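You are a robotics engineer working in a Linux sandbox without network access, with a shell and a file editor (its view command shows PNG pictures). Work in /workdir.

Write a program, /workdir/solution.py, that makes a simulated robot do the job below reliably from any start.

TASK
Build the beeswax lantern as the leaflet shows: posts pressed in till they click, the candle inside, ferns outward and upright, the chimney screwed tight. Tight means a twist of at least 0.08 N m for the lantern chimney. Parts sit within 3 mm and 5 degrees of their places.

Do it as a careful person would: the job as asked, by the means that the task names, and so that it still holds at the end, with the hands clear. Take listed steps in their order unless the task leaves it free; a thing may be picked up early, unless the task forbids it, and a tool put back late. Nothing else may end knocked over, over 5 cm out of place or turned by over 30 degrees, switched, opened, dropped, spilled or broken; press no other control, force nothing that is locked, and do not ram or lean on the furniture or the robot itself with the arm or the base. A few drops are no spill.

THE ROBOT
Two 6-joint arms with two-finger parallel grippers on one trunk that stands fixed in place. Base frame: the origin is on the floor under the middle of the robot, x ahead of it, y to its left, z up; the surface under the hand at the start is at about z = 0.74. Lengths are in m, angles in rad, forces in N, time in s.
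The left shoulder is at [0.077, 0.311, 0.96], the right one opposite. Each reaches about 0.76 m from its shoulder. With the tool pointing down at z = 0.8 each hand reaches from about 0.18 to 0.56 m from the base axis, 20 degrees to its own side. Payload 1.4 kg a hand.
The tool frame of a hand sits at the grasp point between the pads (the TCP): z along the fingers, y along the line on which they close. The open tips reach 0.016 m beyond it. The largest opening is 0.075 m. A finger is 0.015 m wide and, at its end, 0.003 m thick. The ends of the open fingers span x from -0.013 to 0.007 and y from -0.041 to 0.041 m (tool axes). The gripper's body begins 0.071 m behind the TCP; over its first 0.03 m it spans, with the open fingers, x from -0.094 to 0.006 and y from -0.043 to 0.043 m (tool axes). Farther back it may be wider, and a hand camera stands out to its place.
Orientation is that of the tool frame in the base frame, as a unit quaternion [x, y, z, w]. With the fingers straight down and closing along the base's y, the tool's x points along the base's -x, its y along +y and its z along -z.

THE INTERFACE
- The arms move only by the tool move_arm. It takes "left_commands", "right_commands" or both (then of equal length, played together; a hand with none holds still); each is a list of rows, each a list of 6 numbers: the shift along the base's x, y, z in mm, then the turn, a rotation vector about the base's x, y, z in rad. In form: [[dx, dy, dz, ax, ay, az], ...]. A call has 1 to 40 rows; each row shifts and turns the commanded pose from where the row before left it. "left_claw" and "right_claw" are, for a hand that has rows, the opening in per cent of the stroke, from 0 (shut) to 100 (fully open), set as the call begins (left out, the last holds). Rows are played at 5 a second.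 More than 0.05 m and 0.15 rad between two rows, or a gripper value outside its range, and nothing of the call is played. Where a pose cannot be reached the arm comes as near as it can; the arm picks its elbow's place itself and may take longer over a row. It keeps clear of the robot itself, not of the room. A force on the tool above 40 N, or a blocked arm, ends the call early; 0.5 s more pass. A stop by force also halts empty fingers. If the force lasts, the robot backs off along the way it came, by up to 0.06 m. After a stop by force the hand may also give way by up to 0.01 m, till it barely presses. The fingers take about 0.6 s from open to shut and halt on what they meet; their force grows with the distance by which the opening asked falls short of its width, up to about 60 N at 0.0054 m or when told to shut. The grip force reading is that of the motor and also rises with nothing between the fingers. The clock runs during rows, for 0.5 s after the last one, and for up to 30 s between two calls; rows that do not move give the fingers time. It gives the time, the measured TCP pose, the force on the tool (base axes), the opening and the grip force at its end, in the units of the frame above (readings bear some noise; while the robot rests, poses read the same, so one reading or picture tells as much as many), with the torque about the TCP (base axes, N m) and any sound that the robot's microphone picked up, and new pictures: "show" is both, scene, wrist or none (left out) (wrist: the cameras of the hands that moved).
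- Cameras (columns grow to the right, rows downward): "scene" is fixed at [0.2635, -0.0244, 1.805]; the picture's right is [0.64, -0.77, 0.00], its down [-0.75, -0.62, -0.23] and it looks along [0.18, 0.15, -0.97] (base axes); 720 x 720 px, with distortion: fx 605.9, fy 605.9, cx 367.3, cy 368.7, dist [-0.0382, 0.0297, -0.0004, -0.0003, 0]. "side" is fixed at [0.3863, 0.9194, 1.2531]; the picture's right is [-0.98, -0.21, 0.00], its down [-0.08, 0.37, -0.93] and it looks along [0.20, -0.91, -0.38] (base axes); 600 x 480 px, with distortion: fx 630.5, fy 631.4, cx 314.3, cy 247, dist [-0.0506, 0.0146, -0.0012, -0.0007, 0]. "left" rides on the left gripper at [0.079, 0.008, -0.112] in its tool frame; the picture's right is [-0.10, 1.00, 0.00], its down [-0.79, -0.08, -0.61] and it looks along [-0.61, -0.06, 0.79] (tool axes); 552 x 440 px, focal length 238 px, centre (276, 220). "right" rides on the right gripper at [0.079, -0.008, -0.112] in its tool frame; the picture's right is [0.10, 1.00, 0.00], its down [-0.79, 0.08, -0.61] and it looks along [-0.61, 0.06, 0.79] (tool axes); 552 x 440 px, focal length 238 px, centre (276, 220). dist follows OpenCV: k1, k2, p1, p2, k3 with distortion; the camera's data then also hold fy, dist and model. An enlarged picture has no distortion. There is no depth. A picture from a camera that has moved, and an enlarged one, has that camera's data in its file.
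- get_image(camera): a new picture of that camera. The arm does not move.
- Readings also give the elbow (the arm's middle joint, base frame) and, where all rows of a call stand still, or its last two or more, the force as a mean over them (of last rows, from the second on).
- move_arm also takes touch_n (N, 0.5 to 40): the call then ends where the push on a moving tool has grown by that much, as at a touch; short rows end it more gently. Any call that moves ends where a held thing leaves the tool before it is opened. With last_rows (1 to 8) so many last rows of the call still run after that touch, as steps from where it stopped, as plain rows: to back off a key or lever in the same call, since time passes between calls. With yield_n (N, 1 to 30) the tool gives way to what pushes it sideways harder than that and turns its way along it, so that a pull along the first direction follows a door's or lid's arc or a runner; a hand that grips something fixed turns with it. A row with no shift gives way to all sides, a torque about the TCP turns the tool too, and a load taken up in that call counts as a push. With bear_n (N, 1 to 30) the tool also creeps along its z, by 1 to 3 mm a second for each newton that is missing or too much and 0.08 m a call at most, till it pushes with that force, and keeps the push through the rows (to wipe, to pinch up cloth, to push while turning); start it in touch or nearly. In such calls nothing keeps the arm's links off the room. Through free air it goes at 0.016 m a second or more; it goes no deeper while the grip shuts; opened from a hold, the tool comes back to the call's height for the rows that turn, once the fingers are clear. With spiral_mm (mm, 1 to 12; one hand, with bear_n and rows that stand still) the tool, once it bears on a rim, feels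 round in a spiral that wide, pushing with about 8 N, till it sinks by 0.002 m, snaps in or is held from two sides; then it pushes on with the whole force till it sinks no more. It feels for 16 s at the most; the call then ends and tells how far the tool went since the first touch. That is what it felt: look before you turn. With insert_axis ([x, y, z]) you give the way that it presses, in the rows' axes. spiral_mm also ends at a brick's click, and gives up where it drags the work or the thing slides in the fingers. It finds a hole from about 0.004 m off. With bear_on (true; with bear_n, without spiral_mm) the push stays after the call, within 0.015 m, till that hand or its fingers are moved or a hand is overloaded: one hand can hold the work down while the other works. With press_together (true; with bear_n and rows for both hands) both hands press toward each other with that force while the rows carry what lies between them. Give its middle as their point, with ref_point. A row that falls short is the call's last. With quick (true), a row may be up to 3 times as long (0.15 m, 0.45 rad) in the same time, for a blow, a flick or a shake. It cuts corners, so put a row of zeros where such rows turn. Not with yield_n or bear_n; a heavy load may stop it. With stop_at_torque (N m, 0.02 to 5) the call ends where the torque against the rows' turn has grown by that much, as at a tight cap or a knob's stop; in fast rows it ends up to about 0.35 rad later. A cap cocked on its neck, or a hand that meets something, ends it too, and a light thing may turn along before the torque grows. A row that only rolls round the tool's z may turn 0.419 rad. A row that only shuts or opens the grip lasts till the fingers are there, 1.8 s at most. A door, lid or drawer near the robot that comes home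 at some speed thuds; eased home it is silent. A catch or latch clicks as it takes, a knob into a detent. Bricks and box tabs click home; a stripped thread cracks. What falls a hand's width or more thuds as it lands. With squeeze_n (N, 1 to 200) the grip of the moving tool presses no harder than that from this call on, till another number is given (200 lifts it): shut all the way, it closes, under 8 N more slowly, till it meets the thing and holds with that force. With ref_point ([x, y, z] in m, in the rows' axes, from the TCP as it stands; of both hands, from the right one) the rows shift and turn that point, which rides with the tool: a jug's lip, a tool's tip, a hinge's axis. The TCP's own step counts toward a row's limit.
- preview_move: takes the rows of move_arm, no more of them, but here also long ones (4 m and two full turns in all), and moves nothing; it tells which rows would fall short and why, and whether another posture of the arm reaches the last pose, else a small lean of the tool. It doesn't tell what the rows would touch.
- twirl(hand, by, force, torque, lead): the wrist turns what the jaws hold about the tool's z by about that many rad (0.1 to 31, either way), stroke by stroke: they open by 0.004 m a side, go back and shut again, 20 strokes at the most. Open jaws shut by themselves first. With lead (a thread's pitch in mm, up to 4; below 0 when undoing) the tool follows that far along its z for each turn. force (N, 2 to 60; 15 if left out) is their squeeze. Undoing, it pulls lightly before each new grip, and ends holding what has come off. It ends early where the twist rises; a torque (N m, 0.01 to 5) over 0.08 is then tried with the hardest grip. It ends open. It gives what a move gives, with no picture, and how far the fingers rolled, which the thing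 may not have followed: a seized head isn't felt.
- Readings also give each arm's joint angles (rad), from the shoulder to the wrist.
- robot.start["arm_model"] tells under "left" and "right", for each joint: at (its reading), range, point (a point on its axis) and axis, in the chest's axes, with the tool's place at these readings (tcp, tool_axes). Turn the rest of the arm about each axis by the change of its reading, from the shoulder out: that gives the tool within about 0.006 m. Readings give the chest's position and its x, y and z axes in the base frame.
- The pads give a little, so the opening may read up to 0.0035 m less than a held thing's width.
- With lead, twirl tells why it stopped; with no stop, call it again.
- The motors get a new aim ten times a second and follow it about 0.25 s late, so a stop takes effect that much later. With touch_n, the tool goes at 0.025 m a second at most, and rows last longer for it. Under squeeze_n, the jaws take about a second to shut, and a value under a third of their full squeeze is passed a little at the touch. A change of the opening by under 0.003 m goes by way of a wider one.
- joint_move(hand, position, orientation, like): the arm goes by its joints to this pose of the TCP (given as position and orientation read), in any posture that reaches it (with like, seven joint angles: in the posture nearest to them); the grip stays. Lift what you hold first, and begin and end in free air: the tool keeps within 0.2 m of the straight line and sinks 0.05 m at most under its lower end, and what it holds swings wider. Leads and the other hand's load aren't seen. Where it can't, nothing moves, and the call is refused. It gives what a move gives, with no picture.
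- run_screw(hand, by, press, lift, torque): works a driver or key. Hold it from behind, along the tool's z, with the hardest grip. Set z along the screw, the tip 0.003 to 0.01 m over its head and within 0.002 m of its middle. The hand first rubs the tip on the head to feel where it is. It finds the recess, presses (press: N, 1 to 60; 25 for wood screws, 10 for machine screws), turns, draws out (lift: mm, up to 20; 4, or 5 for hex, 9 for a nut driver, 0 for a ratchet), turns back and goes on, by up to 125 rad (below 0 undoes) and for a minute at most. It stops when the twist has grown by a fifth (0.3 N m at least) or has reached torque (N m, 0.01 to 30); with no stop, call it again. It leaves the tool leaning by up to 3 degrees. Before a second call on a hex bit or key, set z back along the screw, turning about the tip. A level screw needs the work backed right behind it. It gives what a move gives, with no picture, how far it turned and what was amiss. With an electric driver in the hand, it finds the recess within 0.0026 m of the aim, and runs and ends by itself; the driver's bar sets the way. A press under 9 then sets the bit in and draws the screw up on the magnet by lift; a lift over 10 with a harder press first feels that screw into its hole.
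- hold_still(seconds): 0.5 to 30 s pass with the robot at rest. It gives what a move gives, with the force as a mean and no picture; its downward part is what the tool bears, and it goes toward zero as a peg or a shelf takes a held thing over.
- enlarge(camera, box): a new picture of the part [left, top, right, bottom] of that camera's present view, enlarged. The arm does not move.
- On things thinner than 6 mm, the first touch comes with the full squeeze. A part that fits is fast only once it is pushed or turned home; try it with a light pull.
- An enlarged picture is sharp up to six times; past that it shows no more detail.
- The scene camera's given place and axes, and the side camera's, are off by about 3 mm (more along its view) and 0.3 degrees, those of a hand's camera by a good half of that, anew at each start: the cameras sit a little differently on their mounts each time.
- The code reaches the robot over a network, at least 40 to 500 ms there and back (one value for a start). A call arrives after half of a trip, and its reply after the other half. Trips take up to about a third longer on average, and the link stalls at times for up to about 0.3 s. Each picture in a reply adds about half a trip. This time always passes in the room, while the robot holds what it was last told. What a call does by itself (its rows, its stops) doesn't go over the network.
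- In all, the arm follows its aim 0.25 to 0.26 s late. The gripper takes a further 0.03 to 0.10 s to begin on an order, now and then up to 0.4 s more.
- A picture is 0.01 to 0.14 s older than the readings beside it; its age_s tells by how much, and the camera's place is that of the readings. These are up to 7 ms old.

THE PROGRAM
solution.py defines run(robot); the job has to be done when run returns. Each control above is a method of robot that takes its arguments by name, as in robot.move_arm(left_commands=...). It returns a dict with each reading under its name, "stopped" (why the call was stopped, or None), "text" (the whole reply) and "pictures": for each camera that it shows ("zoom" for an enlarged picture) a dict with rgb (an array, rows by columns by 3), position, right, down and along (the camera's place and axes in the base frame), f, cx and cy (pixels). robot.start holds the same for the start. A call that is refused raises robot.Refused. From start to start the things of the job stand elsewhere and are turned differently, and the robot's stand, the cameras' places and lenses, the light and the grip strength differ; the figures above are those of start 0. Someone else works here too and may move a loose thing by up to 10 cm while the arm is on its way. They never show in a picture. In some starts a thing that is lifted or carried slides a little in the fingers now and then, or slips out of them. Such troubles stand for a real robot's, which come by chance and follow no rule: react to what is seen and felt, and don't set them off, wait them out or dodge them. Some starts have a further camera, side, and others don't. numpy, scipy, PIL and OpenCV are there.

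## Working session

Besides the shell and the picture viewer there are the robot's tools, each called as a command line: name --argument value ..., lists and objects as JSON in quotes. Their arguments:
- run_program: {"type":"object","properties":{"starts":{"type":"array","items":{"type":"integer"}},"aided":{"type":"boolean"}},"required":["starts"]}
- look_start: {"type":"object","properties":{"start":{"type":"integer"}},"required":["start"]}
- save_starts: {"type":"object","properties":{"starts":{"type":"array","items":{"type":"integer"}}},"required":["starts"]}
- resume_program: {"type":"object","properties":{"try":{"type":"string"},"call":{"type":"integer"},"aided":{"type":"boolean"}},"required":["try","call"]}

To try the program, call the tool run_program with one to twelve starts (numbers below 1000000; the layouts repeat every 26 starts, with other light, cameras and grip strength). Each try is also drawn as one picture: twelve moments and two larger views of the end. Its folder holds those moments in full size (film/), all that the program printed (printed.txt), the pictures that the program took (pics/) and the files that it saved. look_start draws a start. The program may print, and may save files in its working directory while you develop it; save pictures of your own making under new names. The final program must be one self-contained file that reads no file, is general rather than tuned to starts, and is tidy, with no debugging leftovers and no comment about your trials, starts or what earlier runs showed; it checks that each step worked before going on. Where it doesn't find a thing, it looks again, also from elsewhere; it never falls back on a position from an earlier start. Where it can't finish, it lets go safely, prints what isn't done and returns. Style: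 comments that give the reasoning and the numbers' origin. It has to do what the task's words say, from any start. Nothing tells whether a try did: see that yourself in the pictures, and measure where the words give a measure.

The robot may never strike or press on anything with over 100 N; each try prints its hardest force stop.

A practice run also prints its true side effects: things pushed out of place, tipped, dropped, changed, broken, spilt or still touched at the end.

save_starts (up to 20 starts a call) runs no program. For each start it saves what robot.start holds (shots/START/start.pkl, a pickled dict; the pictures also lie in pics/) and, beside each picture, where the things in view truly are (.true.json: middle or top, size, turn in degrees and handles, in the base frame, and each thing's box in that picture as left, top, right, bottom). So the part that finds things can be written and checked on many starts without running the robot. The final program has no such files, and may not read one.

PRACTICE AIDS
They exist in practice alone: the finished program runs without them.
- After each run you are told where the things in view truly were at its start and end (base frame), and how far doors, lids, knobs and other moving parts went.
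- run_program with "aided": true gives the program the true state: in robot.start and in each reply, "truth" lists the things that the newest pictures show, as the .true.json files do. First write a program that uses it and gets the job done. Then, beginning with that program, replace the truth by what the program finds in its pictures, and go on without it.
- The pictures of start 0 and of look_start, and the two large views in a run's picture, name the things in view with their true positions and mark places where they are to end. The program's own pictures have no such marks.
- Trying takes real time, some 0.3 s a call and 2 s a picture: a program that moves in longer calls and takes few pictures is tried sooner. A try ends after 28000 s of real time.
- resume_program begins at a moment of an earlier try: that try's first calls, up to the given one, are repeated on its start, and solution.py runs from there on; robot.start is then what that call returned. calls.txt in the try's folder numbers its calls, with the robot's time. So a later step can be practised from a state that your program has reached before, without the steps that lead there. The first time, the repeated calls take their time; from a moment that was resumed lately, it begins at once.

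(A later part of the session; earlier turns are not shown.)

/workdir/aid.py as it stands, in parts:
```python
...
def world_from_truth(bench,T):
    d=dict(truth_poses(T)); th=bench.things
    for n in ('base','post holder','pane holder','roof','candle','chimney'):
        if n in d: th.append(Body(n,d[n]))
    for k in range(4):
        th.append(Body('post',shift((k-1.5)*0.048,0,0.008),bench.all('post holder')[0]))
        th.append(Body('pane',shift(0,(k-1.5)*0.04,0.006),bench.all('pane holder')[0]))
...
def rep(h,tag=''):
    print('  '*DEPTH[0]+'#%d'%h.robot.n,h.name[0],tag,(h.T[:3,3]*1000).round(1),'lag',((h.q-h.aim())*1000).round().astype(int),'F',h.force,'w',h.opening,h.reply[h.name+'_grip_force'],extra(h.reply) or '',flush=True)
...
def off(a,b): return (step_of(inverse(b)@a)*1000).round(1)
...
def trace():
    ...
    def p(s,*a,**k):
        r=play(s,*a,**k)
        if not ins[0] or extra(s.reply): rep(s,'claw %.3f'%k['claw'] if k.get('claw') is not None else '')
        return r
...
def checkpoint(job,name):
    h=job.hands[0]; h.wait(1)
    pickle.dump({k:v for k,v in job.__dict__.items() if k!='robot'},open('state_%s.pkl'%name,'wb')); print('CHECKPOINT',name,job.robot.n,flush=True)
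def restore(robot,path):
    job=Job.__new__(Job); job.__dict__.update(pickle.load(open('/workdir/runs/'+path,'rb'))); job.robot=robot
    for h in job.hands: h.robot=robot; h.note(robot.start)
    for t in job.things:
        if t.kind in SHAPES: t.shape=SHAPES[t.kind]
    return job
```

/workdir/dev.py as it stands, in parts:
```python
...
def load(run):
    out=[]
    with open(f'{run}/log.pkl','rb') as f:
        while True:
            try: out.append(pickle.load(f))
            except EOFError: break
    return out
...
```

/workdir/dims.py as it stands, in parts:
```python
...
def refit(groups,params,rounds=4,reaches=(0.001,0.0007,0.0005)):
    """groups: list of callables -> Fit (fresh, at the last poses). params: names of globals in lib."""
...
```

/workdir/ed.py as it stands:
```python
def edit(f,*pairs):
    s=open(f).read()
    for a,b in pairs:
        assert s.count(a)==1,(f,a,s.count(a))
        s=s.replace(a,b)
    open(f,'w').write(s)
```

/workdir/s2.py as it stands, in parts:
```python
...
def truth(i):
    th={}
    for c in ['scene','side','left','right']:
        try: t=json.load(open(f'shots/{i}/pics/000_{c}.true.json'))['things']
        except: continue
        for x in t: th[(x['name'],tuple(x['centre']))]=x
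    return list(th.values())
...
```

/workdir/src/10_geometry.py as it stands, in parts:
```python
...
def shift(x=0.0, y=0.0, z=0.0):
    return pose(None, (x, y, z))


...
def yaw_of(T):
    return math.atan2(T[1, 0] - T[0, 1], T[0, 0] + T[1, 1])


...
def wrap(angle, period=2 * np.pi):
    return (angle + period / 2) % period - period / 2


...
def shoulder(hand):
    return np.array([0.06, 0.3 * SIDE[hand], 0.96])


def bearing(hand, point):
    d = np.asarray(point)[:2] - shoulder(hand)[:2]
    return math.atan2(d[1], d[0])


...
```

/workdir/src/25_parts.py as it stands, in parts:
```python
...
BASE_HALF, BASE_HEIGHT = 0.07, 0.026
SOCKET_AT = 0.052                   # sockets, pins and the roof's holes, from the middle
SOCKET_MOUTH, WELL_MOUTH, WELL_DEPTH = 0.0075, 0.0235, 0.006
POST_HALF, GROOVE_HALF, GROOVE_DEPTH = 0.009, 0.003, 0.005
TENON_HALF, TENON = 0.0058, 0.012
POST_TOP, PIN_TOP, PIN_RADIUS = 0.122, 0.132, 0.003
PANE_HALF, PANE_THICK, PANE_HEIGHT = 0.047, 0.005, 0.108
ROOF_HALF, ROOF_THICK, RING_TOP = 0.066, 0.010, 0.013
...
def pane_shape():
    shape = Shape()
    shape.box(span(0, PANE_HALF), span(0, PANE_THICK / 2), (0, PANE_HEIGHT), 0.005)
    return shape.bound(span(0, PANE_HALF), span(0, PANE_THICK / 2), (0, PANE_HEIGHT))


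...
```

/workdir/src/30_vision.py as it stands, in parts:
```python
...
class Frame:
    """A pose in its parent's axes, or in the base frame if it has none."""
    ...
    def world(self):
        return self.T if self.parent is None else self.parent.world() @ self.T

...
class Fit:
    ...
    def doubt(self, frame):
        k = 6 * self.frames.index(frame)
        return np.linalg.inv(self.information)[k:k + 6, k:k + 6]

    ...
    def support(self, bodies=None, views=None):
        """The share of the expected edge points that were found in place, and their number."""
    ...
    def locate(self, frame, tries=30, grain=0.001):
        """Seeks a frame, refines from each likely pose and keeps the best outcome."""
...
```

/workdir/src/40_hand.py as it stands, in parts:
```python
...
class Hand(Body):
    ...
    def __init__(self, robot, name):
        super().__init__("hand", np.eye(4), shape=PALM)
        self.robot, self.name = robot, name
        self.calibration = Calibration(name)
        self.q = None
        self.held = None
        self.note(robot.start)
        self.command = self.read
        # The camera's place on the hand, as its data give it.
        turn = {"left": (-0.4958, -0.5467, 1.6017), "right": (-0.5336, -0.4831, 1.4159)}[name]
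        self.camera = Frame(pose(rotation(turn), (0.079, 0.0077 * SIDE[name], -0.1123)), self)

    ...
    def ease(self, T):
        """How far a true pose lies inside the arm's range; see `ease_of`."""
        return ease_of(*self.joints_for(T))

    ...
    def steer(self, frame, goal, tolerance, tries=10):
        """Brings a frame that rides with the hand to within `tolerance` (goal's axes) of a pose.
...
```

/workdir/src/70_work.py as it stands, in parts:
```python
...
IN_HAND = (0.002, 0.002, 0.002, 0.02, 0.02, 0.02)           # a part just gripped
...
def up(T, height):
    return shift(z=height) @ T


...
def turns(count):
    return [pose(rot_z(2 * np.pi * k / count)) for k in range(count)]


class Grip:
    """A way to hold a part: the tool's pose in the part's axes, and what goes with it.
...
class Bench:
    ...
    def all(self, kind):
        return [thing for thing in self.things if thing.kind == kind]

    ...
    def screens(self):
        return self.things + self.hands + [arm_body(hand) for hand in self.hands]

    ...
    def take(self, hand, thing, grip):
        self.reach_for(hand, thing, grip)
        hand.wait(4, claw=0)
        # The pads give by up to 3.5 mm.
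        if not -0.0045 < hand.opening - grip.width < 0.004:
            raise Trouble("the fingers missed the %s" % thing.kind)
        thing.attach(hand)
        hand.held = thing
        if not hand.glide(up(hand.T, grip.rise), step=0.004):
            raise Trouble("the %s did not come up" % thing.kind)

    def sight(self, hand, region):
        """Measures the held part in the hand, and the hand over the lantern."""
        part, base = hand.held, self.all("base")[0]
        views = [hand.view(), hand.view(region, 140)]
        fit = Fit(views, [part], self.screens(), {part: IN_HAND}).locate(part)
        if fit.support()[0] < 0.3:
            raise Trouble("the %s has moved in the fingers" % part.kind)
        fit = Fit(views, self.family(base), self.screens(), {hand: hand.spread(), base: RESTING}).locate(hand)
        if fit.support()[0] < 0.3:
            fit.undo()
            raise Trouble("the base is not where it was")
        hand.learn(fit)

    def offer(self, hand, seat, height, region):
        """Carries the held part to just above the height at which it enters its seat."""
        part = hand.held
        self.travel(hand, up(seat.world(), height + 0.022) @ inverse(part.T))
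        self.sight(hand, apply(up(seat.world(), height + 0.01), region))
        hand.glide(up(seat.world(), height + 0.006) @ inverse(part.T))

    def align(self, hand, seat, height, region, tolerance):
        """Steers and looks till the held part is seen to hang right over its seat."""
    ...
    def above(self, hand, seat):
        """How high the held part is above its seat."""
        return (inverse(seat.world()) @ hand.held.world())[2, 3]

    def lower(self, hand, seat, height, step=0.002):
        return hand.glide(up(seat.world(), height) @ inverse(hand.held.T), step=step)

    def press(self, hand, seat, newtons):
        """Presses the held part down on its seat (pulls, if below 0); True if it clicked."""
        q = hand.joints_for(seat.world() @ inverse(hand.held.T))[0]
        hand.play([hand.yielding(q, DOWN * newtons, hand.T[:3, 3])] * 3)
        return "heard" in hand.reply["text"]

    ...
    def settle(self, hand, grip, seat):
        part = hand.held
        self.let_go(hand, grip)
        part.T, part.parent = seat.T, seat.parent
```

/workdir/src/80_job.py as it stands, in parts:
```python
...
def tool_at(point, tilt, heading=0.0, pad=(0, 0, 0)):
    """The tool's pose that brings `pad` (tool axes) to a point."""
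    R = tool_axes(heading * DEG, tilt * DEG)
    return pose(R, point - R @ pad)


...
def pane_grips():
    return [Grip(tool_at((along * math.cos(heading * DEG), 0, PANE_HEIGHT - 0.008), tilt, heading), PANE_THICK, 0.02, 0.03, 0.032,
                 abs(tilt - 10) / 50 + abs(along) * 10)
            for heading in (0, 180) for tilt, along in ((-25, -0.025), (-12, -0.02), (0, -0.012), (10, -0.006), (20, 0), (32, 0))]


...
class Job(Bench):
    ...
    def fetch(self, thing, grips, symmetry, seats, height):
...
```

View /workdir/runs/014_start7/fit011.jpg

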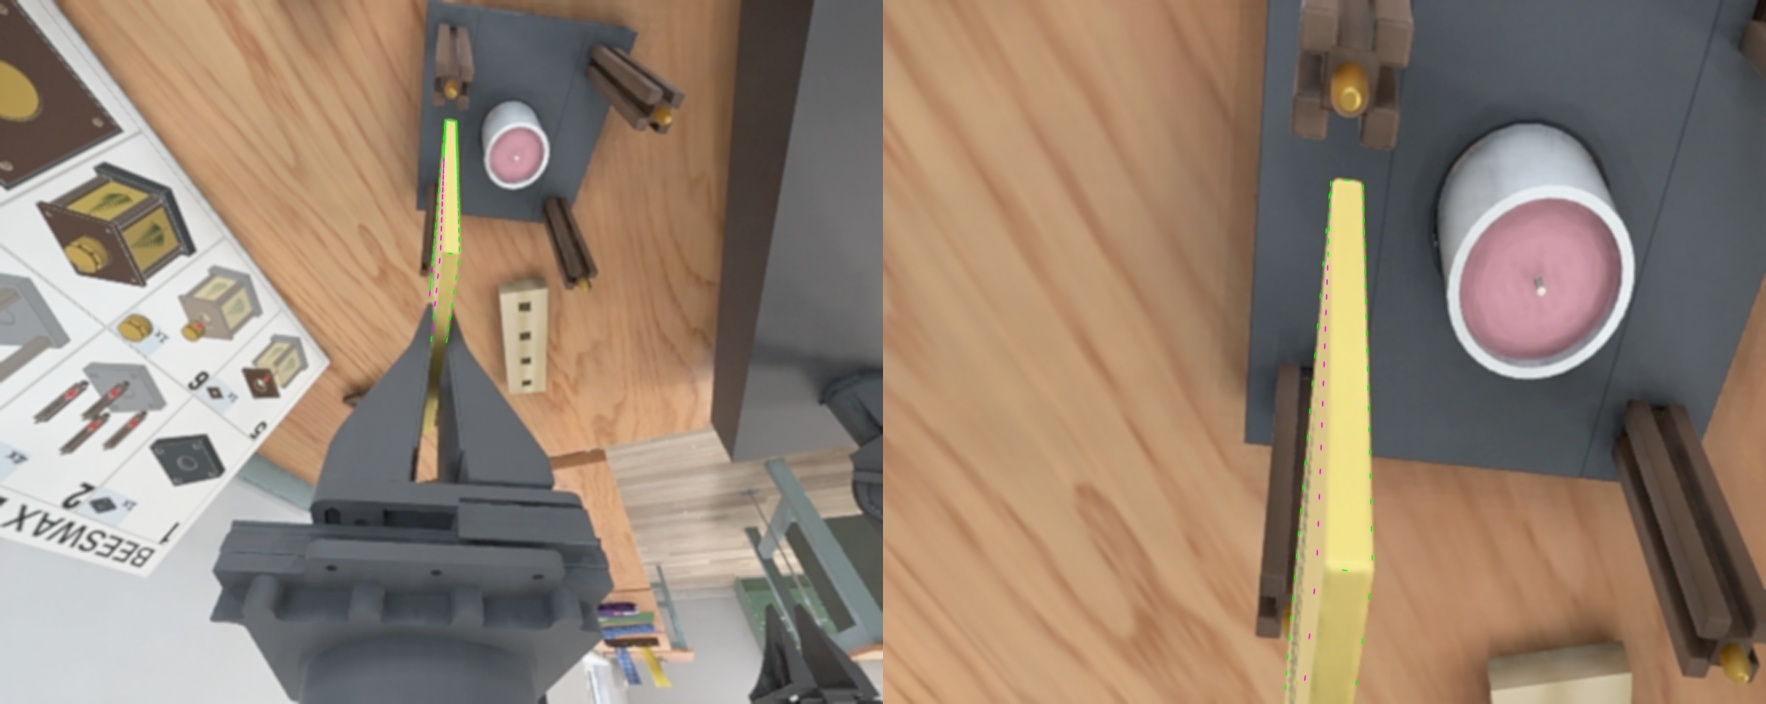

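View /workdir/runs/014_start7/fit013.jpg

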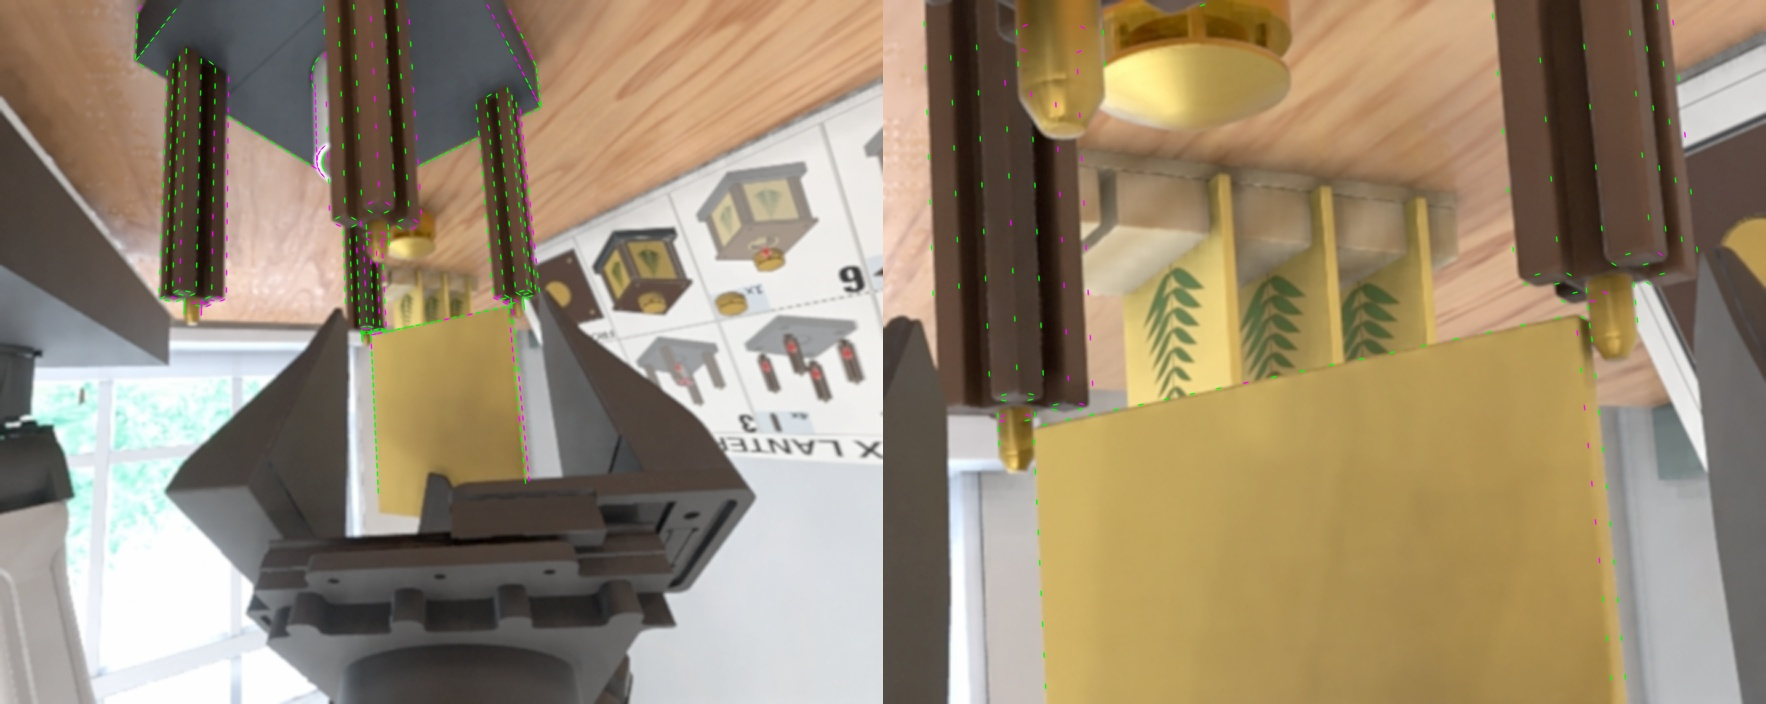

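```bash
cd /workdir && cat dims.py ed.py s2.py; cat runs/014_start7/calls.txt | tail -5; ls runs
```

```text
"""Development: fits part sizes together with the poses."""
from lib import *
import lib
def refit(groups,params,rounds=4,reaches=(0.001,0.0007,0.0005)):
    """groups: list of callables -> Fit (fresh, at the last poses). params: names of globals in lib."""
    def rebuild():
        for k,f in MAKERS.items():
            new=getattr(lib,f)(); SHAPES[k].__dict__.update(new.__dict__)
    for _ in range(rounds):
        H=np.eye(len(params))/0.002**2; g=np.zeros(len(params))
        for make in groups:
            fit=make().refine(reaches); A=[];B=[];m=[];w=[]
            for e in fit.sets:
                T=e.body.world(); eye=apply(inverse(T),e.view.frame.world()[:3,3])
                P0=e.body.shape.edges_from(eye)[0]
                idx=np.array([np.argmin(norm(P0-p,axis=1)) for p in e.points]); cols=[]
                for n in params:
                    setattr(lib,n,getattr(lib,n)+1e-6); P1=getattr(lib,MAKERS[e.body.kind])().edges_from(eye)[0]; setattr(lib,n,getattr(lib,n)-1e-6)
                    if len(P1)!=len(P0): cols.append(np.zeros(len(idx))); continue
                    cols.append(((e.view.project(apply(T,e.points+(P1-P0)[idx]))[0]-e.pixels)*e.normals).sum(1)/1e-6)
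                miss=e.misses(); A.append(e.slopes(fit.frames)); B.append(np.array(cols).T); m.append(miss); w.append(e.weights*e.strength/(1+(miss/(0.5*e.window))**2)/np.maximum(1.0,0.3*e.window)**2)
            A,B,m,w=np.vstack(A),np.vstack(B),np.concatenate(m),np.concatenate(w)
            Hp=A.T@(A*w[:,None])+fit.prior; X=np.linalg.solve(Hp,A.T@(B*w[:,None]))
            H+=B.T@(B*w[:,None])-(A.T@(B*w[:,None])).T@X; g+=B.T@(m*w)
        d=np.linalg.solve(H,g)
        for n,x in zip(params,d): setattr(lib,n,getattr(lib,n)+x)
        rebuild()
    for n,s in zip(params,np.sqrt(np.diag(np.linalg.inv(H)))): print(n,round(getattr(lib,n)*1000,2),'+-',round(s*1000,2))
MAKERS={'base':'base_shape','post':'post_shape','pane':'pane_shape','roof':'roof_shape','candle':'candle_shape','chimney':'chimney_shape','post holder':'post_holder_shape','pane holder':'pane_holder_shape'}
def edit(f,*pairs):
    s=open(f).read()
    for a,b in pairs:
        assert s.count(a)==1,(f,a,s.count(a))
        s=s.replace(a,b)
    open(f,'w').write(s)
import pickle, json, numpy as np, glob
def truth(i):
    th={}
    for c in ['scene','side','left','right']:
        try: t=json.load(open(f'shots/{i}/pics/000_{c}.true.json'))['things']
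        except: continue
        for x in t: th[(x['name'],tuple(x['centre']))]=x
    return list(th.values())
if __name__=='__main__':
  names=set()
  for i in range(40):
    T=truth(i); d={x['name']:x for x in T}; names|=set((x['name'],tuple(x['size'])) for x in T)
    def f(n,z=False):
        if n not in d: return '   --   '
        x=d[n]; return '%.2f,%5.2f'%tuple(x['centre'][:2])+(' %4d'%x['yaw'] if z else '')
    print('%2d'%i,'B',f('lantern base',1),'|PH',f('post holder',1),'|pane',f('pane holder',1),'|roof',f('lantern roof',1),d['lantern roof']['centre'][2],d['lantern roof']['tilt'],'|rest',f('roof rest'),'|ch',f('lantern chimney'),'|ca',f('votive candle'))
  print(names)
321 480.6 s get_image
322 480.8 s enlarge
323 485.0 s move_arm
324 485.1 s get_image
325 485.3 s enlarge
003_start0
004_start0
005_start0
006_start11
006_start18
006_start25
007_start0
008_start0
009_start0
010_start0
011_start0
012_start7
013_start7
014_start7
```

```bash
cd /workdir && cat > t6.py <<'EOF'
from aid import *
import dims,glob
def groups(files,kinds=None):
    out=[]
    for f in files:
        fit=pickle.load(open(f,'rb'))
        for b in fit.screens:
            if b.kind in SHAPES: b.shape=SHAPES[b.kind]
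        def make(fit=fit):
            free={f:s*4 for f,s in zip(fit.frames,fit.spreads)}
            for b in fit.bodies:
                if b not in free and b.parent is not None and b.kind in('pane',): free[b]=IN_SLOT
            return Fit(fit.views,fit.bodies,fit.screens,free)
        out.append(make)
    return out
if __name__=='__main__':
    R='runs/014_start7/fit%03d.pkl'
    for g in ([9],[10],[13]):
        dims.refit(groups([R%k for k in g]),['PANE_HALF','PANE_THICK','PANE_HEIGHT'],rounds=3)
    dims.refit(groups([R%k for k in (12,13,15,17)]),['POST_HALF','GROOVE_HALF','POST_TOP','PIN_RADIUS','BASE_HALF'],rounds=3)
EOF
time python t6.py
```

```text
PANE_HALF 47.08 +- 0.26
PANE_THICK 4.57 +- 0.05
PANE_HEIGHT 107.24 +- 0.77
PANE_HALF 47.11 +- 0.28
PANE_THICK 4.37 +- 0.05
PANE_HEIGHT 107.57 +- 0.67
PANE_HALF 47.22 +- 1.0
PANE_THICK 4.43 +- 0.99
PANE_HEIGHT 107.57 +- 2.0
POST_HALF 8.78 +- 0.02
GROOVE_HALF 2.9 +- 0.02
POST_TOP 121.98 +- 0.15
PIN_RADIUS 3.0 +- 0.05
BASE_HALF 69.99 +- 0.05
real	0m19.112s
user	0m17.926s
sys	0m0.463s
```

```bash
cd /workdir && cat > t7.py <<'EOF'
from aid import *
import lib
for th in (0.005,0.0046,0.0044,0.004):
    lib.PANE_THICK=th; S=lib.pane_shape()
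    f0=pickle.load(open('runs/014_start7/fit011.pkl','rb')); T0=f0.expected[0]
    for k in (11,14,16,18):
        f=pickle.load(open('runs/014_start7/fit%03d.pkl'%k,'rb')); p=f.bodies[0]; p.shape=S; p.T=T0.copy()
        g=Fit(f.views,[p],f.screens,{p:IN_HAND}).locate(p)
        print(th,k,np.round(g.support(),2),off(p.T,T0),(np.sqrt(np.diag(g.doubt(p)))*1000).round(1))
EOF
time python t7.py
```

```text
0.005 11 [  0.74 154.  ] [ 0.4 -0.6  2.3  4.1 -8.2 -0.6] [0.4 0.1 1.6 1.3 5.2 1.5]
0.005 14 [  0.77 156.  ] [-1.4 -0.6  3.5  5.4 -0.8  0.8] [0.4 0.1 1.5 1.2 5.  1.5]
0.005 16 [  0.78 156.  ] [  0.2  -0.6   3.2   5.5 -11.1  -0.5] [0.4 0.1 1.5 1.2 5.1 1.5]
0.005 18 [  0.81 156.  ] [ -0.2  -0.2   4.9  11.1 -17.    2.5] [0.4 0.1 1.4 1.1 4.8 1.6]
0.0046 11 [  0.84 154.  ] [ 1.1 -0.6 -0.8 -0.2  1.2 -5.3] [0.4 0.1 1.4 1.  4.7 1.5]
0.0046 14 [  0.86 155.  ] [ 1.3 -0.6 -1.4 -0.3  2.  -6.2] [0.4 0.1 1.3 1.  4.6 1.5]
0.0046 16 [  0.88 156.  ] [ 1.3 -0.6 -1.4  0.3  2.4 -5.7] [0.4 0.1 1.3 1.  4.6 1.5]
0.0046 18 [  0.84 156.  ] [ 1.2 -0.2 -0.8  4.4 -0.8 -2.4] [0.4 0.1 1.4 1.  4.7 1.5]
0.0044 11 [  0.84 154.  ] [ 0.5 -0.8  1.1  0.2 -3.9 -6.7] [0.4 0.1 1.4 1.  4.8 1.5]
0.0044 14 [  0.85 155.  ] [-0.6 -0.8  0.  -0.9  9.2 -5.1] [0.4 0.1 1.3 1.  4.7 1.5]
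0.0044 16 [  0.87 156.  ] [ 0.6 -0.7  0.9  0.9 -4.1 -6.8] [0.4 0.1 1.3 1.  4.7 1.5]
0.0044 18 [  0.87 156.  ] [ 0.7 -0.3  1.   4.8 -5.5 -4. ] [0.4 0.1 1.3 1.  4.7 1.5]
0.004 11 [  0.8 156. ] [-3.4 -1.   3.8 -0.9 11.4 -5.2] [0.8 0.1 1.5 1.2 8.3 1.7]
0.004 14 [  0.86 158.  ] [-2.  -1.   4.4 -0.2 -1.7 -7. ] [0.4 0.1 1.4 1.1 5.  1.5]
0.004 16 [  0.84 158.  ] [-2.8 -1.   4.3  0.4  4.2 -5.5] [0.4 0.1 1.3 1.  4.8 1.4]
0.004 18 [  0.86 156.  ] [-3.5 -0.6  4.   3.6 10.5 -1.9] [0.8 0.1 1.4 1.1 8.9 1.8]
real	0m6.692s
user	0m6.456s
sys	0m0.332s
```

```bash
cd /workdir && grep -n "" runs/014_start7/calls.txt | sed -n '238,243p;257,262p'; cat > t8.py <<'EOF'
from aid import *
class Fake:
    def __init__(s,i): s.start=pickle.load(open('/workdir/shots/%d/start.pkl'%i,'rb')); s.n=0
def bench(i):
    j=Job(Fake(i)); world_from_truth(j,s2.truth(i)); return j
if __name__=='__main__':
  grips=[Grip(tool_at((along*math.cos(h*DEG),0,PANE_HEIGHT-0.008),tilt,h),PANE_THICK,0.02,0.02,0.028) for h in(0,180) for tilt,along in((-40,0.0),(-25,-0.025),(-25,0.02),(-12,-0.02),(0,-0.012),(10,-0.006),(20,0),(32,0),(32,-0.025),(45,-0.025))]
  for i in range(26):
    j=bench(i); R=j.hands[1]; rack=j.all('pane holder')[0]; out=[]
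    for p in j.all('pane'):
        s=''
        for g in grips:
            e=min(R.ease(up(p.world()@g.tool,h)) for h in(0,0.028))
            s+='#' if e>0.1 else '+' if e>0.03 else '.'
        out.append('%.2f '%norm(p.world()[:2,3]-shoulder('right')[:2])+s[:10]+' '+s[10:])
    print('%2d %4d'%(i,np.degrees(wrap(yaw_of(rack.T)+np.pi/2-bearing('right',rack.T[:3,3])))),' | '.join(out))
EOF
python t8.py
```

```text
238:238 368.5 s move_arm
239:239 371.2 s move_arm
240:240 372.0 s move_arm
241:241 378.1 s move_arm
242:242 378.2 s get_image
243:243 378.4 s enlarge
257:257 408.9 s enlarge
258:258 411.7 s move_arm
259:259 412.6 s move_arm
260:260 421.3 s move_arm
261:261 421.4 s get_image
262:262 421.6 s enlarge
 0   -1 0.35 #########. ########## | 0.39 #########+ ########## | 0.43 #########+ ########## | 0.47 ########+. .########.
 1    6 0.34 ########## ########+. | 0.38 ########## #########. | 0.42 ########## #########. | 0.46 .#+####### ########+.
 2  -15 0.41 #######... .######### | 0.44 #######+.. .#.####### | 0.48 ######+... ...+###### | 0.52 ###+...... .......++#
 3  -20 0.32 #####+.... ########## | 0.36 ######+... +######### | 0.40 ######+... .######### | 0.43 #######... .#.#######
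 4   23 0.44 ...####### ####+..... | 0.48 ....###### #####+.... | 0.51 ......#### #####..... | 0.55 .........# #++.......
 5  -22 0.44 #####+.... ...####### | 0.48 #####+.... ....###### | 0.52 ####+..... ......+### | 0.55 #......... .........+
 6   23 0.37 .######### #####+.... | 0.41 .#.####### #####+.... | 0.44 ...####### ######+... | 0.48 ....###### ######....
 7    7 0.36 ########## ########+. | 0.40 ########## #########. | 0.44 .######### #########. | 0.48 .+.####### #######...
 8   20 0.28 ########## #####+.... | 0.32 ########## ######+... | 0.35 ########## ######+... | 0.39 .######### #######...
 9  -18 0.35 ######+... +######### | 0.39 ######+... .######### | 0.43 #######... .#.####### | 0.47 #######... ...#######
10   13 0.42 .######### #######+.. | 0.45 .+.####### #######... | 0.49 ....###### #####+.... | 0.53 .......... +.........
11   17 0.44 .+.####### ######+... | 0.48 ...+###### ######+... | 0.52 ......+### ####+..... | 0.55 .......... ..........
12  -12 0.39 #######+.. +######### | 0.43 #######+.. .#+####### | 0.47 #######... .+.####### | 0.51 ####+..... .....++###
13   -6 0.44 #########. +######### | 0.48 #######... .+.####### | 0.52 .+........ .......... | 0.56 .......... ..........
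14   19 0.33 ########## ######.... | 0.37 +######### ######+... | 0.41 .#+####### #######... | 0.45 .+.####### #######...
15   -9 0.33 #######+.. ########## | 0.37 ########+. ########## | 0.41 ########+. ########## | 0.45 ########+. .#########
16    0 0.41 ########## ########## | 0.45 #########+ #########+ | 0.49 .#.####+.. .#.####+.. | 0.53 .......... ..........
17    7 0.29 ########## ########.. | 0.33 ########## ########+. | 0.37 ########## #########. | 0.41 ########## #########.
18    4 0.34 ########## #########. | 0.38 ########## #########. | 0.42 ########## #########+ | 0.46 .#+####### ########+.
19   21 0.43 .+.####### #####+.... | 0.47 ...+###### ######+... | 0.51 .....+#### #####..... | 0.54 .........+ #++.......
20    7 0.38 ########## ########+. | 0.42 ########## #########. | 0.46 .#+####### ########.. | 0.50 ....++##+. #####+....
21   -4 0.37 #########. ########## | 0.41 #########. ########## | 0.45 #########. +######### | 0.49 +#####+... .+.#####+.
22   37 0.40 ...####### .......... | 0.43 ...####### ..+....... | 0.46 ....###### +.+....... | 0.49 .....##### +.#.......
23   27 0.34 .######### ###+...... | 0.37 .#+####### ####+..... | 0.41 .#.####### #####+.... | 0.44 ...####### #####+....
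24  -11 0.43 #######++. .#+####### | 0.47 #######... .+.####### | 0.51 #####..... .....+#### | 0.55 .......... ..........
25  -41 0.45 .......... ....###### | 0.48 .......... ....###### | 0.51 .......... .....+#### | 0.54 .......... .......###
```

```bash
cd /workdir && python - <<'EOF'
from ed import edit
edit('src/25_parts.py',('PANE_HALF, PANE_THICK, PANE_HEIGHT = 0.047, 0.005, 0.108','PANE_HALF, PANE_THICK, PANE_HEIGHT = 0.047, 0.0045, 0.108'),
 ('POST_HALF, GROOVE_HALF, GROOVE_DEPTH = 0.009, 0.003, 0.005','POST_HALF, GROOVE_HALF, GROOVE_DEPTH = 0.0088, 0.0029, 0.005'))
edit('src/70_work.py',
("""        hand.held = thing
        if not""","""        hand.held, hand.gripped = thing, (thing.T, IN_HAND)
        if not"""),
("""        fit = Fit(views, [part], self.screens(), {part: IN_HAND}).locate(part)
""","""        part.T, spread = hand.gripped
        fit = Fit(views, [part], self.screens(), {part: spread}).locate(part)
"""))
edit('src/40_hand.py',("        self.held = None\n","        self.held = self.gripped = None\n"))
EOF
cat > solution.py <<'EOF'
import sys; sys.path.insert(0,'/workdir')
from aid import *
trace()
def run(robot):
    r=Log(robot); j=restore(r,'014_start7/state_candle.pkl'); L,R=j.hands
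    base=j.all('base')[0]; rack=j.all('pane holder')[0]
    sides=[Frame(t@shift(0,-SOCKET_AT,BASE_HEIGHT),base) for t in turns(4)]
    H=POSTS_TOP-BASE_HEIGHT
    edge=np.array([(-0.06,0,-0.005),(0.06,0,0.005)])
    for k in (3,2,1,0):
        pane=min((p for p in j.all('pane') if p.parent is rack),key=lambda p:p.world()[0,3])
        h,g,seat=j.fetch(pane,pane_grips(),1,[sides[k]],0.112)
        j.offer(h,seat,H,edge)
        tol=(0.0005,0.0003,0.0012,0.012,0.008,0.005)
        for attempt,(dx,dy) in enumerate([(0,0),(0,0),(1.2,0),(-1.2,0),(0,0.6),(0,-0.6)]):
            aim=Frame(seat.T@shift(dx/1000,dy/1000),base)
            j.align(h,aim,H+0.003,edge,tol)
            h.steer(pane,up(aim.world(),H-0.005),tol,tries=1); rep(h,'try %d'%attempt)
            print('off',off(pane.world(),up(seat.world(),H)))
            if j.above(h,seat)<H-0.003: break
            j.lower(h,seat,H+0.004)
        else: return
        for z in (0.085,0.06,0.03,0.0):
            j.lower(h,seat,z,0.003)
        j.press(h,seat,3)
        j.settle(h,g,seat)
        checkpoint(j,'pane%d'%k)
EOF
```

```text
(no output)
```

resume_program --try "014_start7" --call 240

```text
start 7: the program ran to its end; ended at 1104 s after 639 calls; force stops 0; side effects: ln pane3 is still touched; picture: runs/015_start7/film.png
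truly, at the start (base frame, m): lantern base middle [0.407, -0.05, 0.753], turned -140.0 degrees; votive candle middle [0.489, -0.485, 0.765], turned 82.0 degrees; beeswax pane middle [0.415, -0.369, 0.8], turned -92.0 degrees; beeswax pane middle [0.455, -0.37, 0.8], turned -92.0 degrees; beeswax pane middle [0.495, -0.372, 0.8], turned -92.0 degrees; beeswax pane middle [0.535, -0.374, 0.8], turned -92.0 degrees; lantern roof middle [0.585, 0.275, 0.755], turned -83.0 degrees; lantern post middle [0.386, 0.283, 0.814], turned -105.0 degrees; lantern post middle [0.374, 0.237, 0.814], turned -105.0 degrees; lantern post middle [0.361, 0.19, 0.814], turned -105.0 degrees; lantern post middle [0.349, 0.144, 0.814], turned -105.0 degrees; lantern chimney middle [0.394, -0.198, 0.762], turned 166.0 degrees; post holder middle [0.367, 0.213, 0.75], turned -105.0 degrees; pane holder middle [0.475, -0.371, 0.753], turned -92.0 degrees; roof rest middle [0.515, 0.231, 0.746], turned -58.0 degrees; leaflet middle [0.686, -0.08, 0.873], turned -99.0 degrees
truly, at the end (base frame, m): lantern base middle [0.305, -0.038, 0.753], turned -121.0 degrees; votive candle middle [0.304, -0.038, 0.785], turned 148.0 degrees; beeswax pane middle [0.332, 0.006, 0.82], turned 149.0 degrees; beeswax pane middle [0.349, -0.065, 0.82], turned 59.0 degrees; beeswax pane middle [0.278, -0.083, 0.82], turned -31.0 degrees; beeswax pane middle [0.26, -0.011, 0.934], turned -121.0 degrees; lantern roof middle [0.585, 0.275, 0.755], turned -83.0 degrees; lantern post middle [0.288, 0.034, 0.82], turned -122.0 degrees; lantern post middle [0.234, -0.055, 0.82], turned -122.0 degrees; lantern post middle [0.377, -0.021, 0.82], turned -122.0 degrees; lantern post middle [0.322, -0.109, 0.82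], turned -123.0 degrees; lantern chimney middle [0.394, -0.198, 0.762], turned 166.0 degrees; post holder middle [0.365, 0.214, 0.75], turned -105.0 degrees; roof rest middle [0.515, 0.231, 0.746], turned -58.0 degrees
```

```bash
cd /workdir && grep -v "travel\|sight\|choose" runs/015_start7/out.txt | cut -c1-170 | grep -n "try\|^off\|steer\|lower\|  off\|locate pane 0\|press\|CHECK\|stopp" | cut -c1-150 | head -190
```

```text
17:    fit 3 locate pane 0.91/158 | pane [-0.7, 0.4, -2.3, -5.2, 24.6, -2.6]
21:  steer False 10 [ 0.2 -0.2  0.9 18.9 -0.2 -1.5]
22:    fit 5 locate pane 0.88/160 | pane [0.3, 0.4, -2.6, -4.2, 10.6, -2.0]
24:  steer False 10 [-0.3 -0.7 -0.6 31.4  4.5 -6.8]
25:    fit 7 locate pane 0.89/160 | pane [-0.5, 0.4, -1.8, -5.1, 20.6, -3.3]
27:  steer False 10 [  0.8   0.6   2.2  25.2  -0.3 -11.3]
28:    fit 9 locate pane 0.88/160 | pane [0.2, 0.4, -2.3, -5.0, 20.6, -1.8]
30:  steer False 10 [ 0.2  0.   1.8 19.8  2.4 -8. ]
31:    fit 11 locate pane 0.87/160 | pane [-0.0, 0.5, -3.0, -4.3, 17.7, -1.4]
33:  steer False 10 [-0.2  0.7 -2.9 40.5 -3.1 -1.9]
34:    fit 13 locate pane 0.88/161 | pane [0.4, 0.5, -2.8, -4.1, 16.3, -0.6]
36:  off [  0.    0.3 110.2  42.9  -5.6  -1.3]
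37:steer False 1 [ 0.2  0.9 -5.1 40.1 -5.  -1.3]
38:#74 r try 0 [335.4   8.9 967.7] lag [  1  28 -28  16  -1   0] F [3.4 1.6 0.4] w 0.0037 59.5 
39:off [  0.2   0.9 -10.1  40.1  -5.   -1.3]
40:> lower(right,.,0.085,0.003) #74
43:  off [ 0.3  1.6 84.3 10.8 -1.9 -1.5]
44:> lower(right,.,0.06,0.003) #75
47:  off [ 0.   1.3 58.7  9.7  1.8  0.8]
48:> lower(right,.,0.03,0.003) #76
51:  off [ 0.8  1.5 29.1  9.3 -1.5  1. ]
52:> lower(right,.,0.0,0.003) #77
55:  off [ 0.5  1.9  0.3  6.6 -0.6  1. ]
56:> press(right,.,3) #78
59:  off [ 0.5  1.9 -0.2  6.3 -0.6  0. ]
66:CHECKPOINT pane3 83
78:      steer True 4 [-0.4  0.9 -0.3 -2.9 -0.2  3.3]
84:    fit 17 locate pane 0.88/156 | pane [-0.4, 0.3, 0.0, 2.8, 8.6, -10.2]
88:  steer True 2 [-0.  -0.2 -0.5  2.9  4.1 -1.7]
89:    fit 19 locate pane 0.80/158 | pane [-0.5, 0.3, 0.6, 2.6, 6.7, -10.0]
91:  steer False 10 [-1.   0.9  1.   4.   4.   4.5]
92:    fit 21 locate pane 0.86/160 | pane [-1.3, 0.3, -0.5, 2.0, 16.5, -9.3]
94:  steer True 9 [-0.  -0.  -0.   0.7  5.5 -1.2]
95:    fit 23 locate pane 0.82/160 | pane [-2.4, 0.3, -0.6, 1.3, 26.0, -7.4]
97:  steer False 10 [-0.1  0.2  0.2 -2.  10.7  2.5]
98:    fit 25 locate pane 0.82/158 | pane [-0.5, 0.3, 0.2, 2.6, 7.8, -10.2]
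100:  steer False 10 [-0.2  0.4  0.8  0.8 -2.1  3.4]
101:    fit 27 locate pane 0.81/158 | pane [-0.5, 0.3, 0.4, 2.5, 7.0, -10.1]
103:  off [  0.7   0.5 114.4   0.1  -2.2   4.5]
104:steer True 1 [-0.1  0.1  0.1  0.7 -1.2  1. ]
105:#152 r try 0 [345.1 -70.3 971.1] lag [ 4 -4  0 -1  1  2] F [0.9 1.  0.8] w 0.0035 58.8 
106:off [-0.1  0.1 -4.9  0.7 -1.2  1. ]
107:> lower(right,.,0.085,0.003) #152
110:  off [-0.6  0.9 84.6 -1.3  1.5  4.9]
111:> lower(right,.,0.06,0.003) #153
114:  off [ 0.6  0.6 61.3 -1.4 -2.7  1. ]
115:> lower(right,.,0.03,0.003) #154
118:  off [-0.2  0.5 31.6  0.2  2.9  1.9]
119:> lower(right,.,0.0,0.003) #155
122:  off [ 0.1  0.3  0.8 -1.4 -2.9 -0. ]
123:> press(right,.,3) #156
126:  off [-0.7  0.5 -0.4 -0.4 -0.1 -0.1]
133:CHECKPOINT pane2 161
144:      steer True 2 [ -0.3   1.    0.1 -10.1   4.6   4.2]
146:      steer True 2 [ 0.6 -0.3  0.8 -2.9 -0.4  2.6]
152:    fit 31 locate pane 0.81/158 | pane [0.0, -0.7, -2.0, 4.2, -12.3, -2.9]
156:  steer False 10 [ -0.6  -0.7   2.5 -19.    0.9  -1.8]
157:    fit 33 locate pane 0.91/160 | pane [0.5, -0.7, -3.1, 3.9, -10.4, -4.2]
159:  steer False 10 [ -0.7  -1.3   1.5 -25.4   3.1  -3.5]
160:    fit 35 locate pane 0.86/160 | pane [-0.1, -0.7, -2.5, 4.4, -8.3, -3.6]
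162:  steer True 7 [-0.3  0.1 -0.1 -8.1  3.6  3.4]
163:    fit 37 locate pane 0.92/160 | pane [0.4, -0.7, -3.0, 3.9, -10.4, -4.3]
165:  steer False 10 [ -0.1   0.3   1.2 -10.1   0.2  -5.1]
166:    fit 39 locate pane 0.80/154 | pane [0.0, -0.8, -1.4, 4.8, -14.8, -3.6]
168:  steer False 10 [  0.1  -0.5   1.1 -21.1  -0.5   2. ]
169:    fit 41 locate pane 0.91/160 | pane [0.4, -0.7, -3.1, 3.9, -10.5, -3.9]
171:  off [  1.5  -0.2 112.9 -22.8   1.2   2.3]
172:steer False 1 [ 1.   0.4  7.  -0.2 -7.  -4.8]
173:#236 r try 0 [274.  -78.7 980.4] lag [ -4  -3 -20  23   3  -1] F [ 0.9 -0.6  1.9] w 0.0034 58.6 
174:off [ 1.   0.4  2.  -0.2 -7.  -4.8]
175:> lower(right,.,0.114) #236
178:  off [  0.   -3.1 115.6  -8.7  -4.1  -4.8]
180:  steer True 1 [ 0.2  0.3 -0.4 -8.2 -4.4 -0.8]
181:    fit 43 locate pane 0.89/160 | pane [-0.9, -0.7, -3.4, 2.9, 0.5, -1.9]
183:  steer True 7 [ -0.1  -0.1   1.  -11.3  -6.1  -4.6]
184:    fit 45 locate pane 0.85/158 | pane [0.2, -0.7, -2.2, 4.1, -12.8, -3.3]
186:  steer False 10 [ -0.7  -2.1  -0.1 -32.5   5.2  -0.4]
187:    fit 47 locate pane 0.91/160 | pane [0.4, -0.7, -3.1, 3.9, -10.3, -4.2]
189:  steer True 4 [ 0.2 -0.   1.1 -8.7 -0.1 -0.3]
190:    fit 49 locate pane 0.91/160 | pane [0.4, -0.7, -3.0, 4.0, -10.1, -4.5]
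192:  steer False 10 [ -1.   -1.3   1.5 -17.8  -4.   -2.2]
193:    fit 51 locate pane 0.91/162 | pane [-1.0, -0.7, -4.2, 3.0, 5.0, -2.4]
195:  off [ -2.1  -0.8 113.7 -19.4  10.7   1. ]
196:steer False 1 [-0.2  2.7  6.   3.5 -1.5  2. ]
197:#280 r try 1 [274.3 -76.6 980.4] lag [  2   4 -23  21  -6  -2] F [1.9 1.7 2.5] w 0.0034 58.3 
198:off [-0.2  2.7  1.   3.5 -1.5  2. ]
199:> lower(right,.,0.114) #280
202:  off [ -1.1  -1.9 116.4  -4.9   1.    0.6]
204:  steer False 10 [ -0.7  -0.7   1.8 -21.    1.5  -4.3]
205:    fit 53 locate pane 0.92/159 | pane [0.4, -0.7, -3.2, 3.8, -9.2, -4.3]
207:  steer False 10 [ -0.9  -1.2   2.6 -33.4  -0.3  -3.8]
208:    fit 55 locate pane 0.92/160 | pane [0.4, -0.7, -3.2, 4.1, -8.6, -4.2]
210:  steer True 6 [ -0.3  -0.1   0.2 -11.8  -3.3   0.6]
211:    fit 57 locate pane 0.93/160 | pane [0.5, -0.7, -3.6, 3.6, -8.3, -4.2]
213:  steer False 10 [ -0.8  -2.5   0.7 -25.5   1.8  -6.1]
214:    fit 59 locate pane 0.90/160 | pane [0.3, -0.7, -2.9, 4.1, -10.2, -4.1]
216:  steer False 10 [ -0.3   0.    0.  -26.5   7.3  -1.8]
217:    fit 61 locate pane 0.84/160 | pane [0.0, -0.7, -1.8, 4.5, -12.5, -3.3]
219:  off [  0.1   0.4 114.5 -27.9   5.7  -1.7]
220:steer False 1 [-0.1  0.1  8.5 -3.8 -1.6 -0.3]
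221:#338 r try 2 [274.8 -78.9 980.6] lag [ -1   0 -29  29   0   4] F [0.8 1.7 3.9] w 0.0034 59.3 
222:off [ 1.   0.1  3.5 -3.8 -1.6 -0.3]
223:> lower(right,.,0.114) #338
226:  off [ -0.1  -1.1 114.   -6.1   1.3  -4.7]
228:  steer True 1 [ 0.2  0.3  1.  -4.2  0.7 -1.7]
229:    fit 63 locate pane 0.87/160 | pane [-0.9, -0.8, -3.2, 3.2, 0.6, -2.2]
231:  steer False 10 [ -0.8  -2.1   0.6 -19.7   1.1  -1.3]
232:    fit 65 locate pane 0.91/160 | pane [0.5, -0.7, -3.1, 4.0, -10.5, -4.5]
234:  steer False 10 [ -0.5  -1.4   1.1 -25.5  -4.5  -3.5]
235:    fit 67 locate pane 0.92/160 | pane [0.8, -0.7, -3.0, 4.1, -13.3, -4.7]
237:  steer False 10 [ -0.6  -0.7   1.3 -30.5   4.3  -2. ]
238:    fit 69 locate pane 0.90/160 | pane [-0.4, -0.7, -3.6, 3.5, -1.6, -3.2]
240:  steer False 10 [ -0.7  -1.6  -1.8 -23.9   3.1   5. ]
241:    fit 71 locate pane 0.90/160 | pane [0.3, -0.7, -3.5, 3.7, -7.1, -4.1]
243:  off [  0.6  -1.1 112.3 -24.   -2.2   3.2]
244:steer False 1 [ -0.2  -1.   -1.4 -16.1  -2.6   3.3]
245:#391 r try 3 [272.4 -77.3 972.3] lag [  6  14 -16  18   7   4] F [1.5 1.8 0.5] w 0.0034 59.0 
246:off [ -1.4  -1.   -6.4 -16.1  -2.6   3.3]
247:> lower(right,.,0.085,0.003) #391
250:  off [ 0.1 -0.8 87.9 -3.9 -1.1  0.4]
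251:> lower(right,.,0.06,0.003) #392
254:  off [-0.4 -1.3 61.2 -8.1  2.  -0.5]
255:> lower(right,.,0.03,0.003) #393
258:  off [-1.  -1.3 31.  -7.7 -0.7  1.8]
259:> lower(right,.,0.0,0.003) #394
262:  off [-0.6 -0.6  1.8 -4.8 -1.2  1.4]
263:> press(right,.,3) #395
266:  off [-0.8 -1.4  1.3 -6.7 -0.6  1.4]
273:CHECKPOINT pane1 400
284:      steer True 3 [-0.5  1.   0.1 -3.7  3.   2.4]
286:      steer True 2 [ 0.3  0.1  0.4  8.2 -3.9 -1.3]
292:    fit 75 locate pane 0.80/152 | pane [1.7, 0.4, 0.5, 6.9, -5.2, -2.1]
296:  steer True 1 [-0.3  0.1 -0.9 -1.2 -3.6 -2.7]
297:    fit 77 locate pane 0.77/156 | pane [1.7, 0.4, 0.9, 6.6, -3.0, -2.7]
299:  steer True 4 [ 0.3  0.2  0.6  1.2 -7.4 -1.2]
300:    fit 79 locate pane 0.80/157 | pane [1.7, 0.4, 0.9, 6.6, -3.2, -2.9]
302:  steer True 3 [-0.2  0.2  0.7  1.  -6.  -4.6]
303:    fit 81 locate pane 0.81/156 | pane [1.6, 0.4, 0.6, 6.7, -4.5, -3.3]
305:  steer False 10 [  1.3  -0.1   1.3   0.7 -16.4  -1.2]
306:    fit 83 locate pane 0.80/157 | pane [2.0, 0.5, 0.6, 6.8, -6.8, -2.8]
308:  steer True 6 [ 0.3 -0.1  0.8  1.3 -7.1 -0.8]
309:    fit 85 locate pane 0.80/158 | pane [2.9, 0.5, 0.1, 7.4, -11.2, -1.0]
311:  off [  0.6   0.3 113.    2.4 -13.9   0.8]
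312:steer False 1 [-0.6 -0.1  4.1  1.6  0.8 -5.4]
313:#453 r try 0 [257.4 -14.1 973.5] lag [ -1   6 -21  24  -1   0] F [2.1 2.6 2.6] w 0.0038 58.6 
314:off [-0.6 -0.1 -0.9  1.6  0.8 -5.4]
315:> lower(right,.,0.114) #453
318:  off [  2.9  -0.2 115.2   1.4  -7.9  -2.6]
320:  steer True 9 [-0.4 -0.1  0.9  0.7 -5.6  2.6]
321:    fit 87 locate pane 0.77/156 | pane [1.7, 0.5, 0.9, 6.7, -2.9, -2.8]
323:  steer False 10 [-0.6  0.2  2.9 -1.3 -7.  -3.4]
324:    fit 89 locate pane 0.80/156 | pane [1.6, 0.4, 0.6, 6.8, -3.6, -2.9]
326:  steer False 10 [-1.1 -0.1  0.3  1.1 -5.8  4.8]
327:    fit 91 locate pane 0.81/156 | pane [1.7, 0.5, 0.8, 7.1, -3.4, -2.5]
329:  steer True 2 [ 0.5 -0.   0.5  0.9 -7.7 -1.9]
330:    fit 93 locate pane 0.82/156 | pane [1.5, 0.4, 0.4, 7.0, -3.8, -2.8]
332:  off [ -0.3  -0.1 113.6   0.6  -9.5  -1.9]
333:steer False 1 [-1.5 -0.5  4.7 -0.5  6.5 -1.3]
334:#494 r try 1 [257.2 -14.  973.7] lag [ -2   3 -24  19  -3   3] F [3.6 3.4 3.8] w 0.0038 59.0 
335:off [-1.6 -0.5 -0.3 -0.5  6.5 -1.3]
336:> lower(right,.,0.114) #494
339:  off [  1.9  -0.2 114.4   0.9  -5.4  -1.9]
341:  steer True 3 [-0.1 -0.2  0.7  0.3 -7.3 -1.9]
342:    fit 95 locate pane 0.78/156 | pane [1.6, 0.5, 0.7, 7.1, -2.7, -2.6]
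344:  steer False 10 [-0.5 -0.2  1.5  2.2  2.3  3. ]
345:    fit 97 locate pane 0.78/158 | pane [2.8, 0.5, -0.2, 7.7, -12.2, -0.9]
347:  steer False 10 [  1.1   0.   -0.6   1.  -10.7  -4.5]
348:    fit 99 locate pane 0.79/156 | pane [1.7, 0.5, 0.6, 7.3, -3.8, -2.2]
350:  steer False 10 [ 1.5 -0.1  1.6  1.2 -9.5  0.3]
351:    fit 101 locate pane 0.80/157 | pane [1.6, 0.5, 0.7, 7.0, -3.1, -2.9]
353:  steer True 6 [-0.2 -0.1  0.3  1.1 -4.  -0.9]
354:    fit 103 locate pane 0.78/156 | pane [1.7, 0.5, 0.8, 7.1, -2.7, -2.5]
356:  off [ -0.6  -0.2 113.6   1.2  -5.5  -0.2]
357:steer False 1 [-2.7  0.1  4.5  2.1  9.2  0. ]
358:#545 r try 2 [257.5 -14.2 973.2] lag [  1   4 -22  22  -1   0] F [1.5 1.4 2. ] w 0.0038 59.4 
359:off [-1.5  0.2 -0.5  2.1  9.2  0. ]
360:> lower(right,.,0.114) #545
363:  off [  1.6  -0.9 114.2  -3.9  -4.1  -1.2]
365:  steer True 2 [-0.1 -0.3  0.1 -3.2 -6.1  3.7]
366:    fit 105 locate pane 0.78/156 | pane [1.5, 0.4, 0.6, 7.1, -2.2, -2.5]
368:  steer True 3 [ 0.4 -0.3  0.8 -1.2 -4.  -0.6]
369:    fit 107 locate pane 0.79/156 | pane [1.5, 0.4, 0.7, 7.0, -2.2, -2.6]
371:  steer True 2 [ 0.4 -0.1  0.6 -0.4 -4.6  4.4]
372:    fit 109 locate pane 0.78/156 | pane [1.5, 0.5, 0.8, 6.7, -1.5, -2.8]
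374:  off [ -0.3  -0.2 114.1  -1.2  -5.1   3.5]
375:steer False 1 [-0.4 -0.   4.8 -0.5  4.8  3.7]
376:#560 r try 3 [258.1 -14.  973.5] lag [ -1   7 -13  11  -1   1] F [1.9 3.6 1.8] w 0.0038 59.3 
377:off [-1.6  0.  -0.2 -0.5  4.8  3.7]
378:> lower(right,.,0.114) #560
381:  off [  2.9  -0.5 112.8  -1.2  -8.   -2.7]
```

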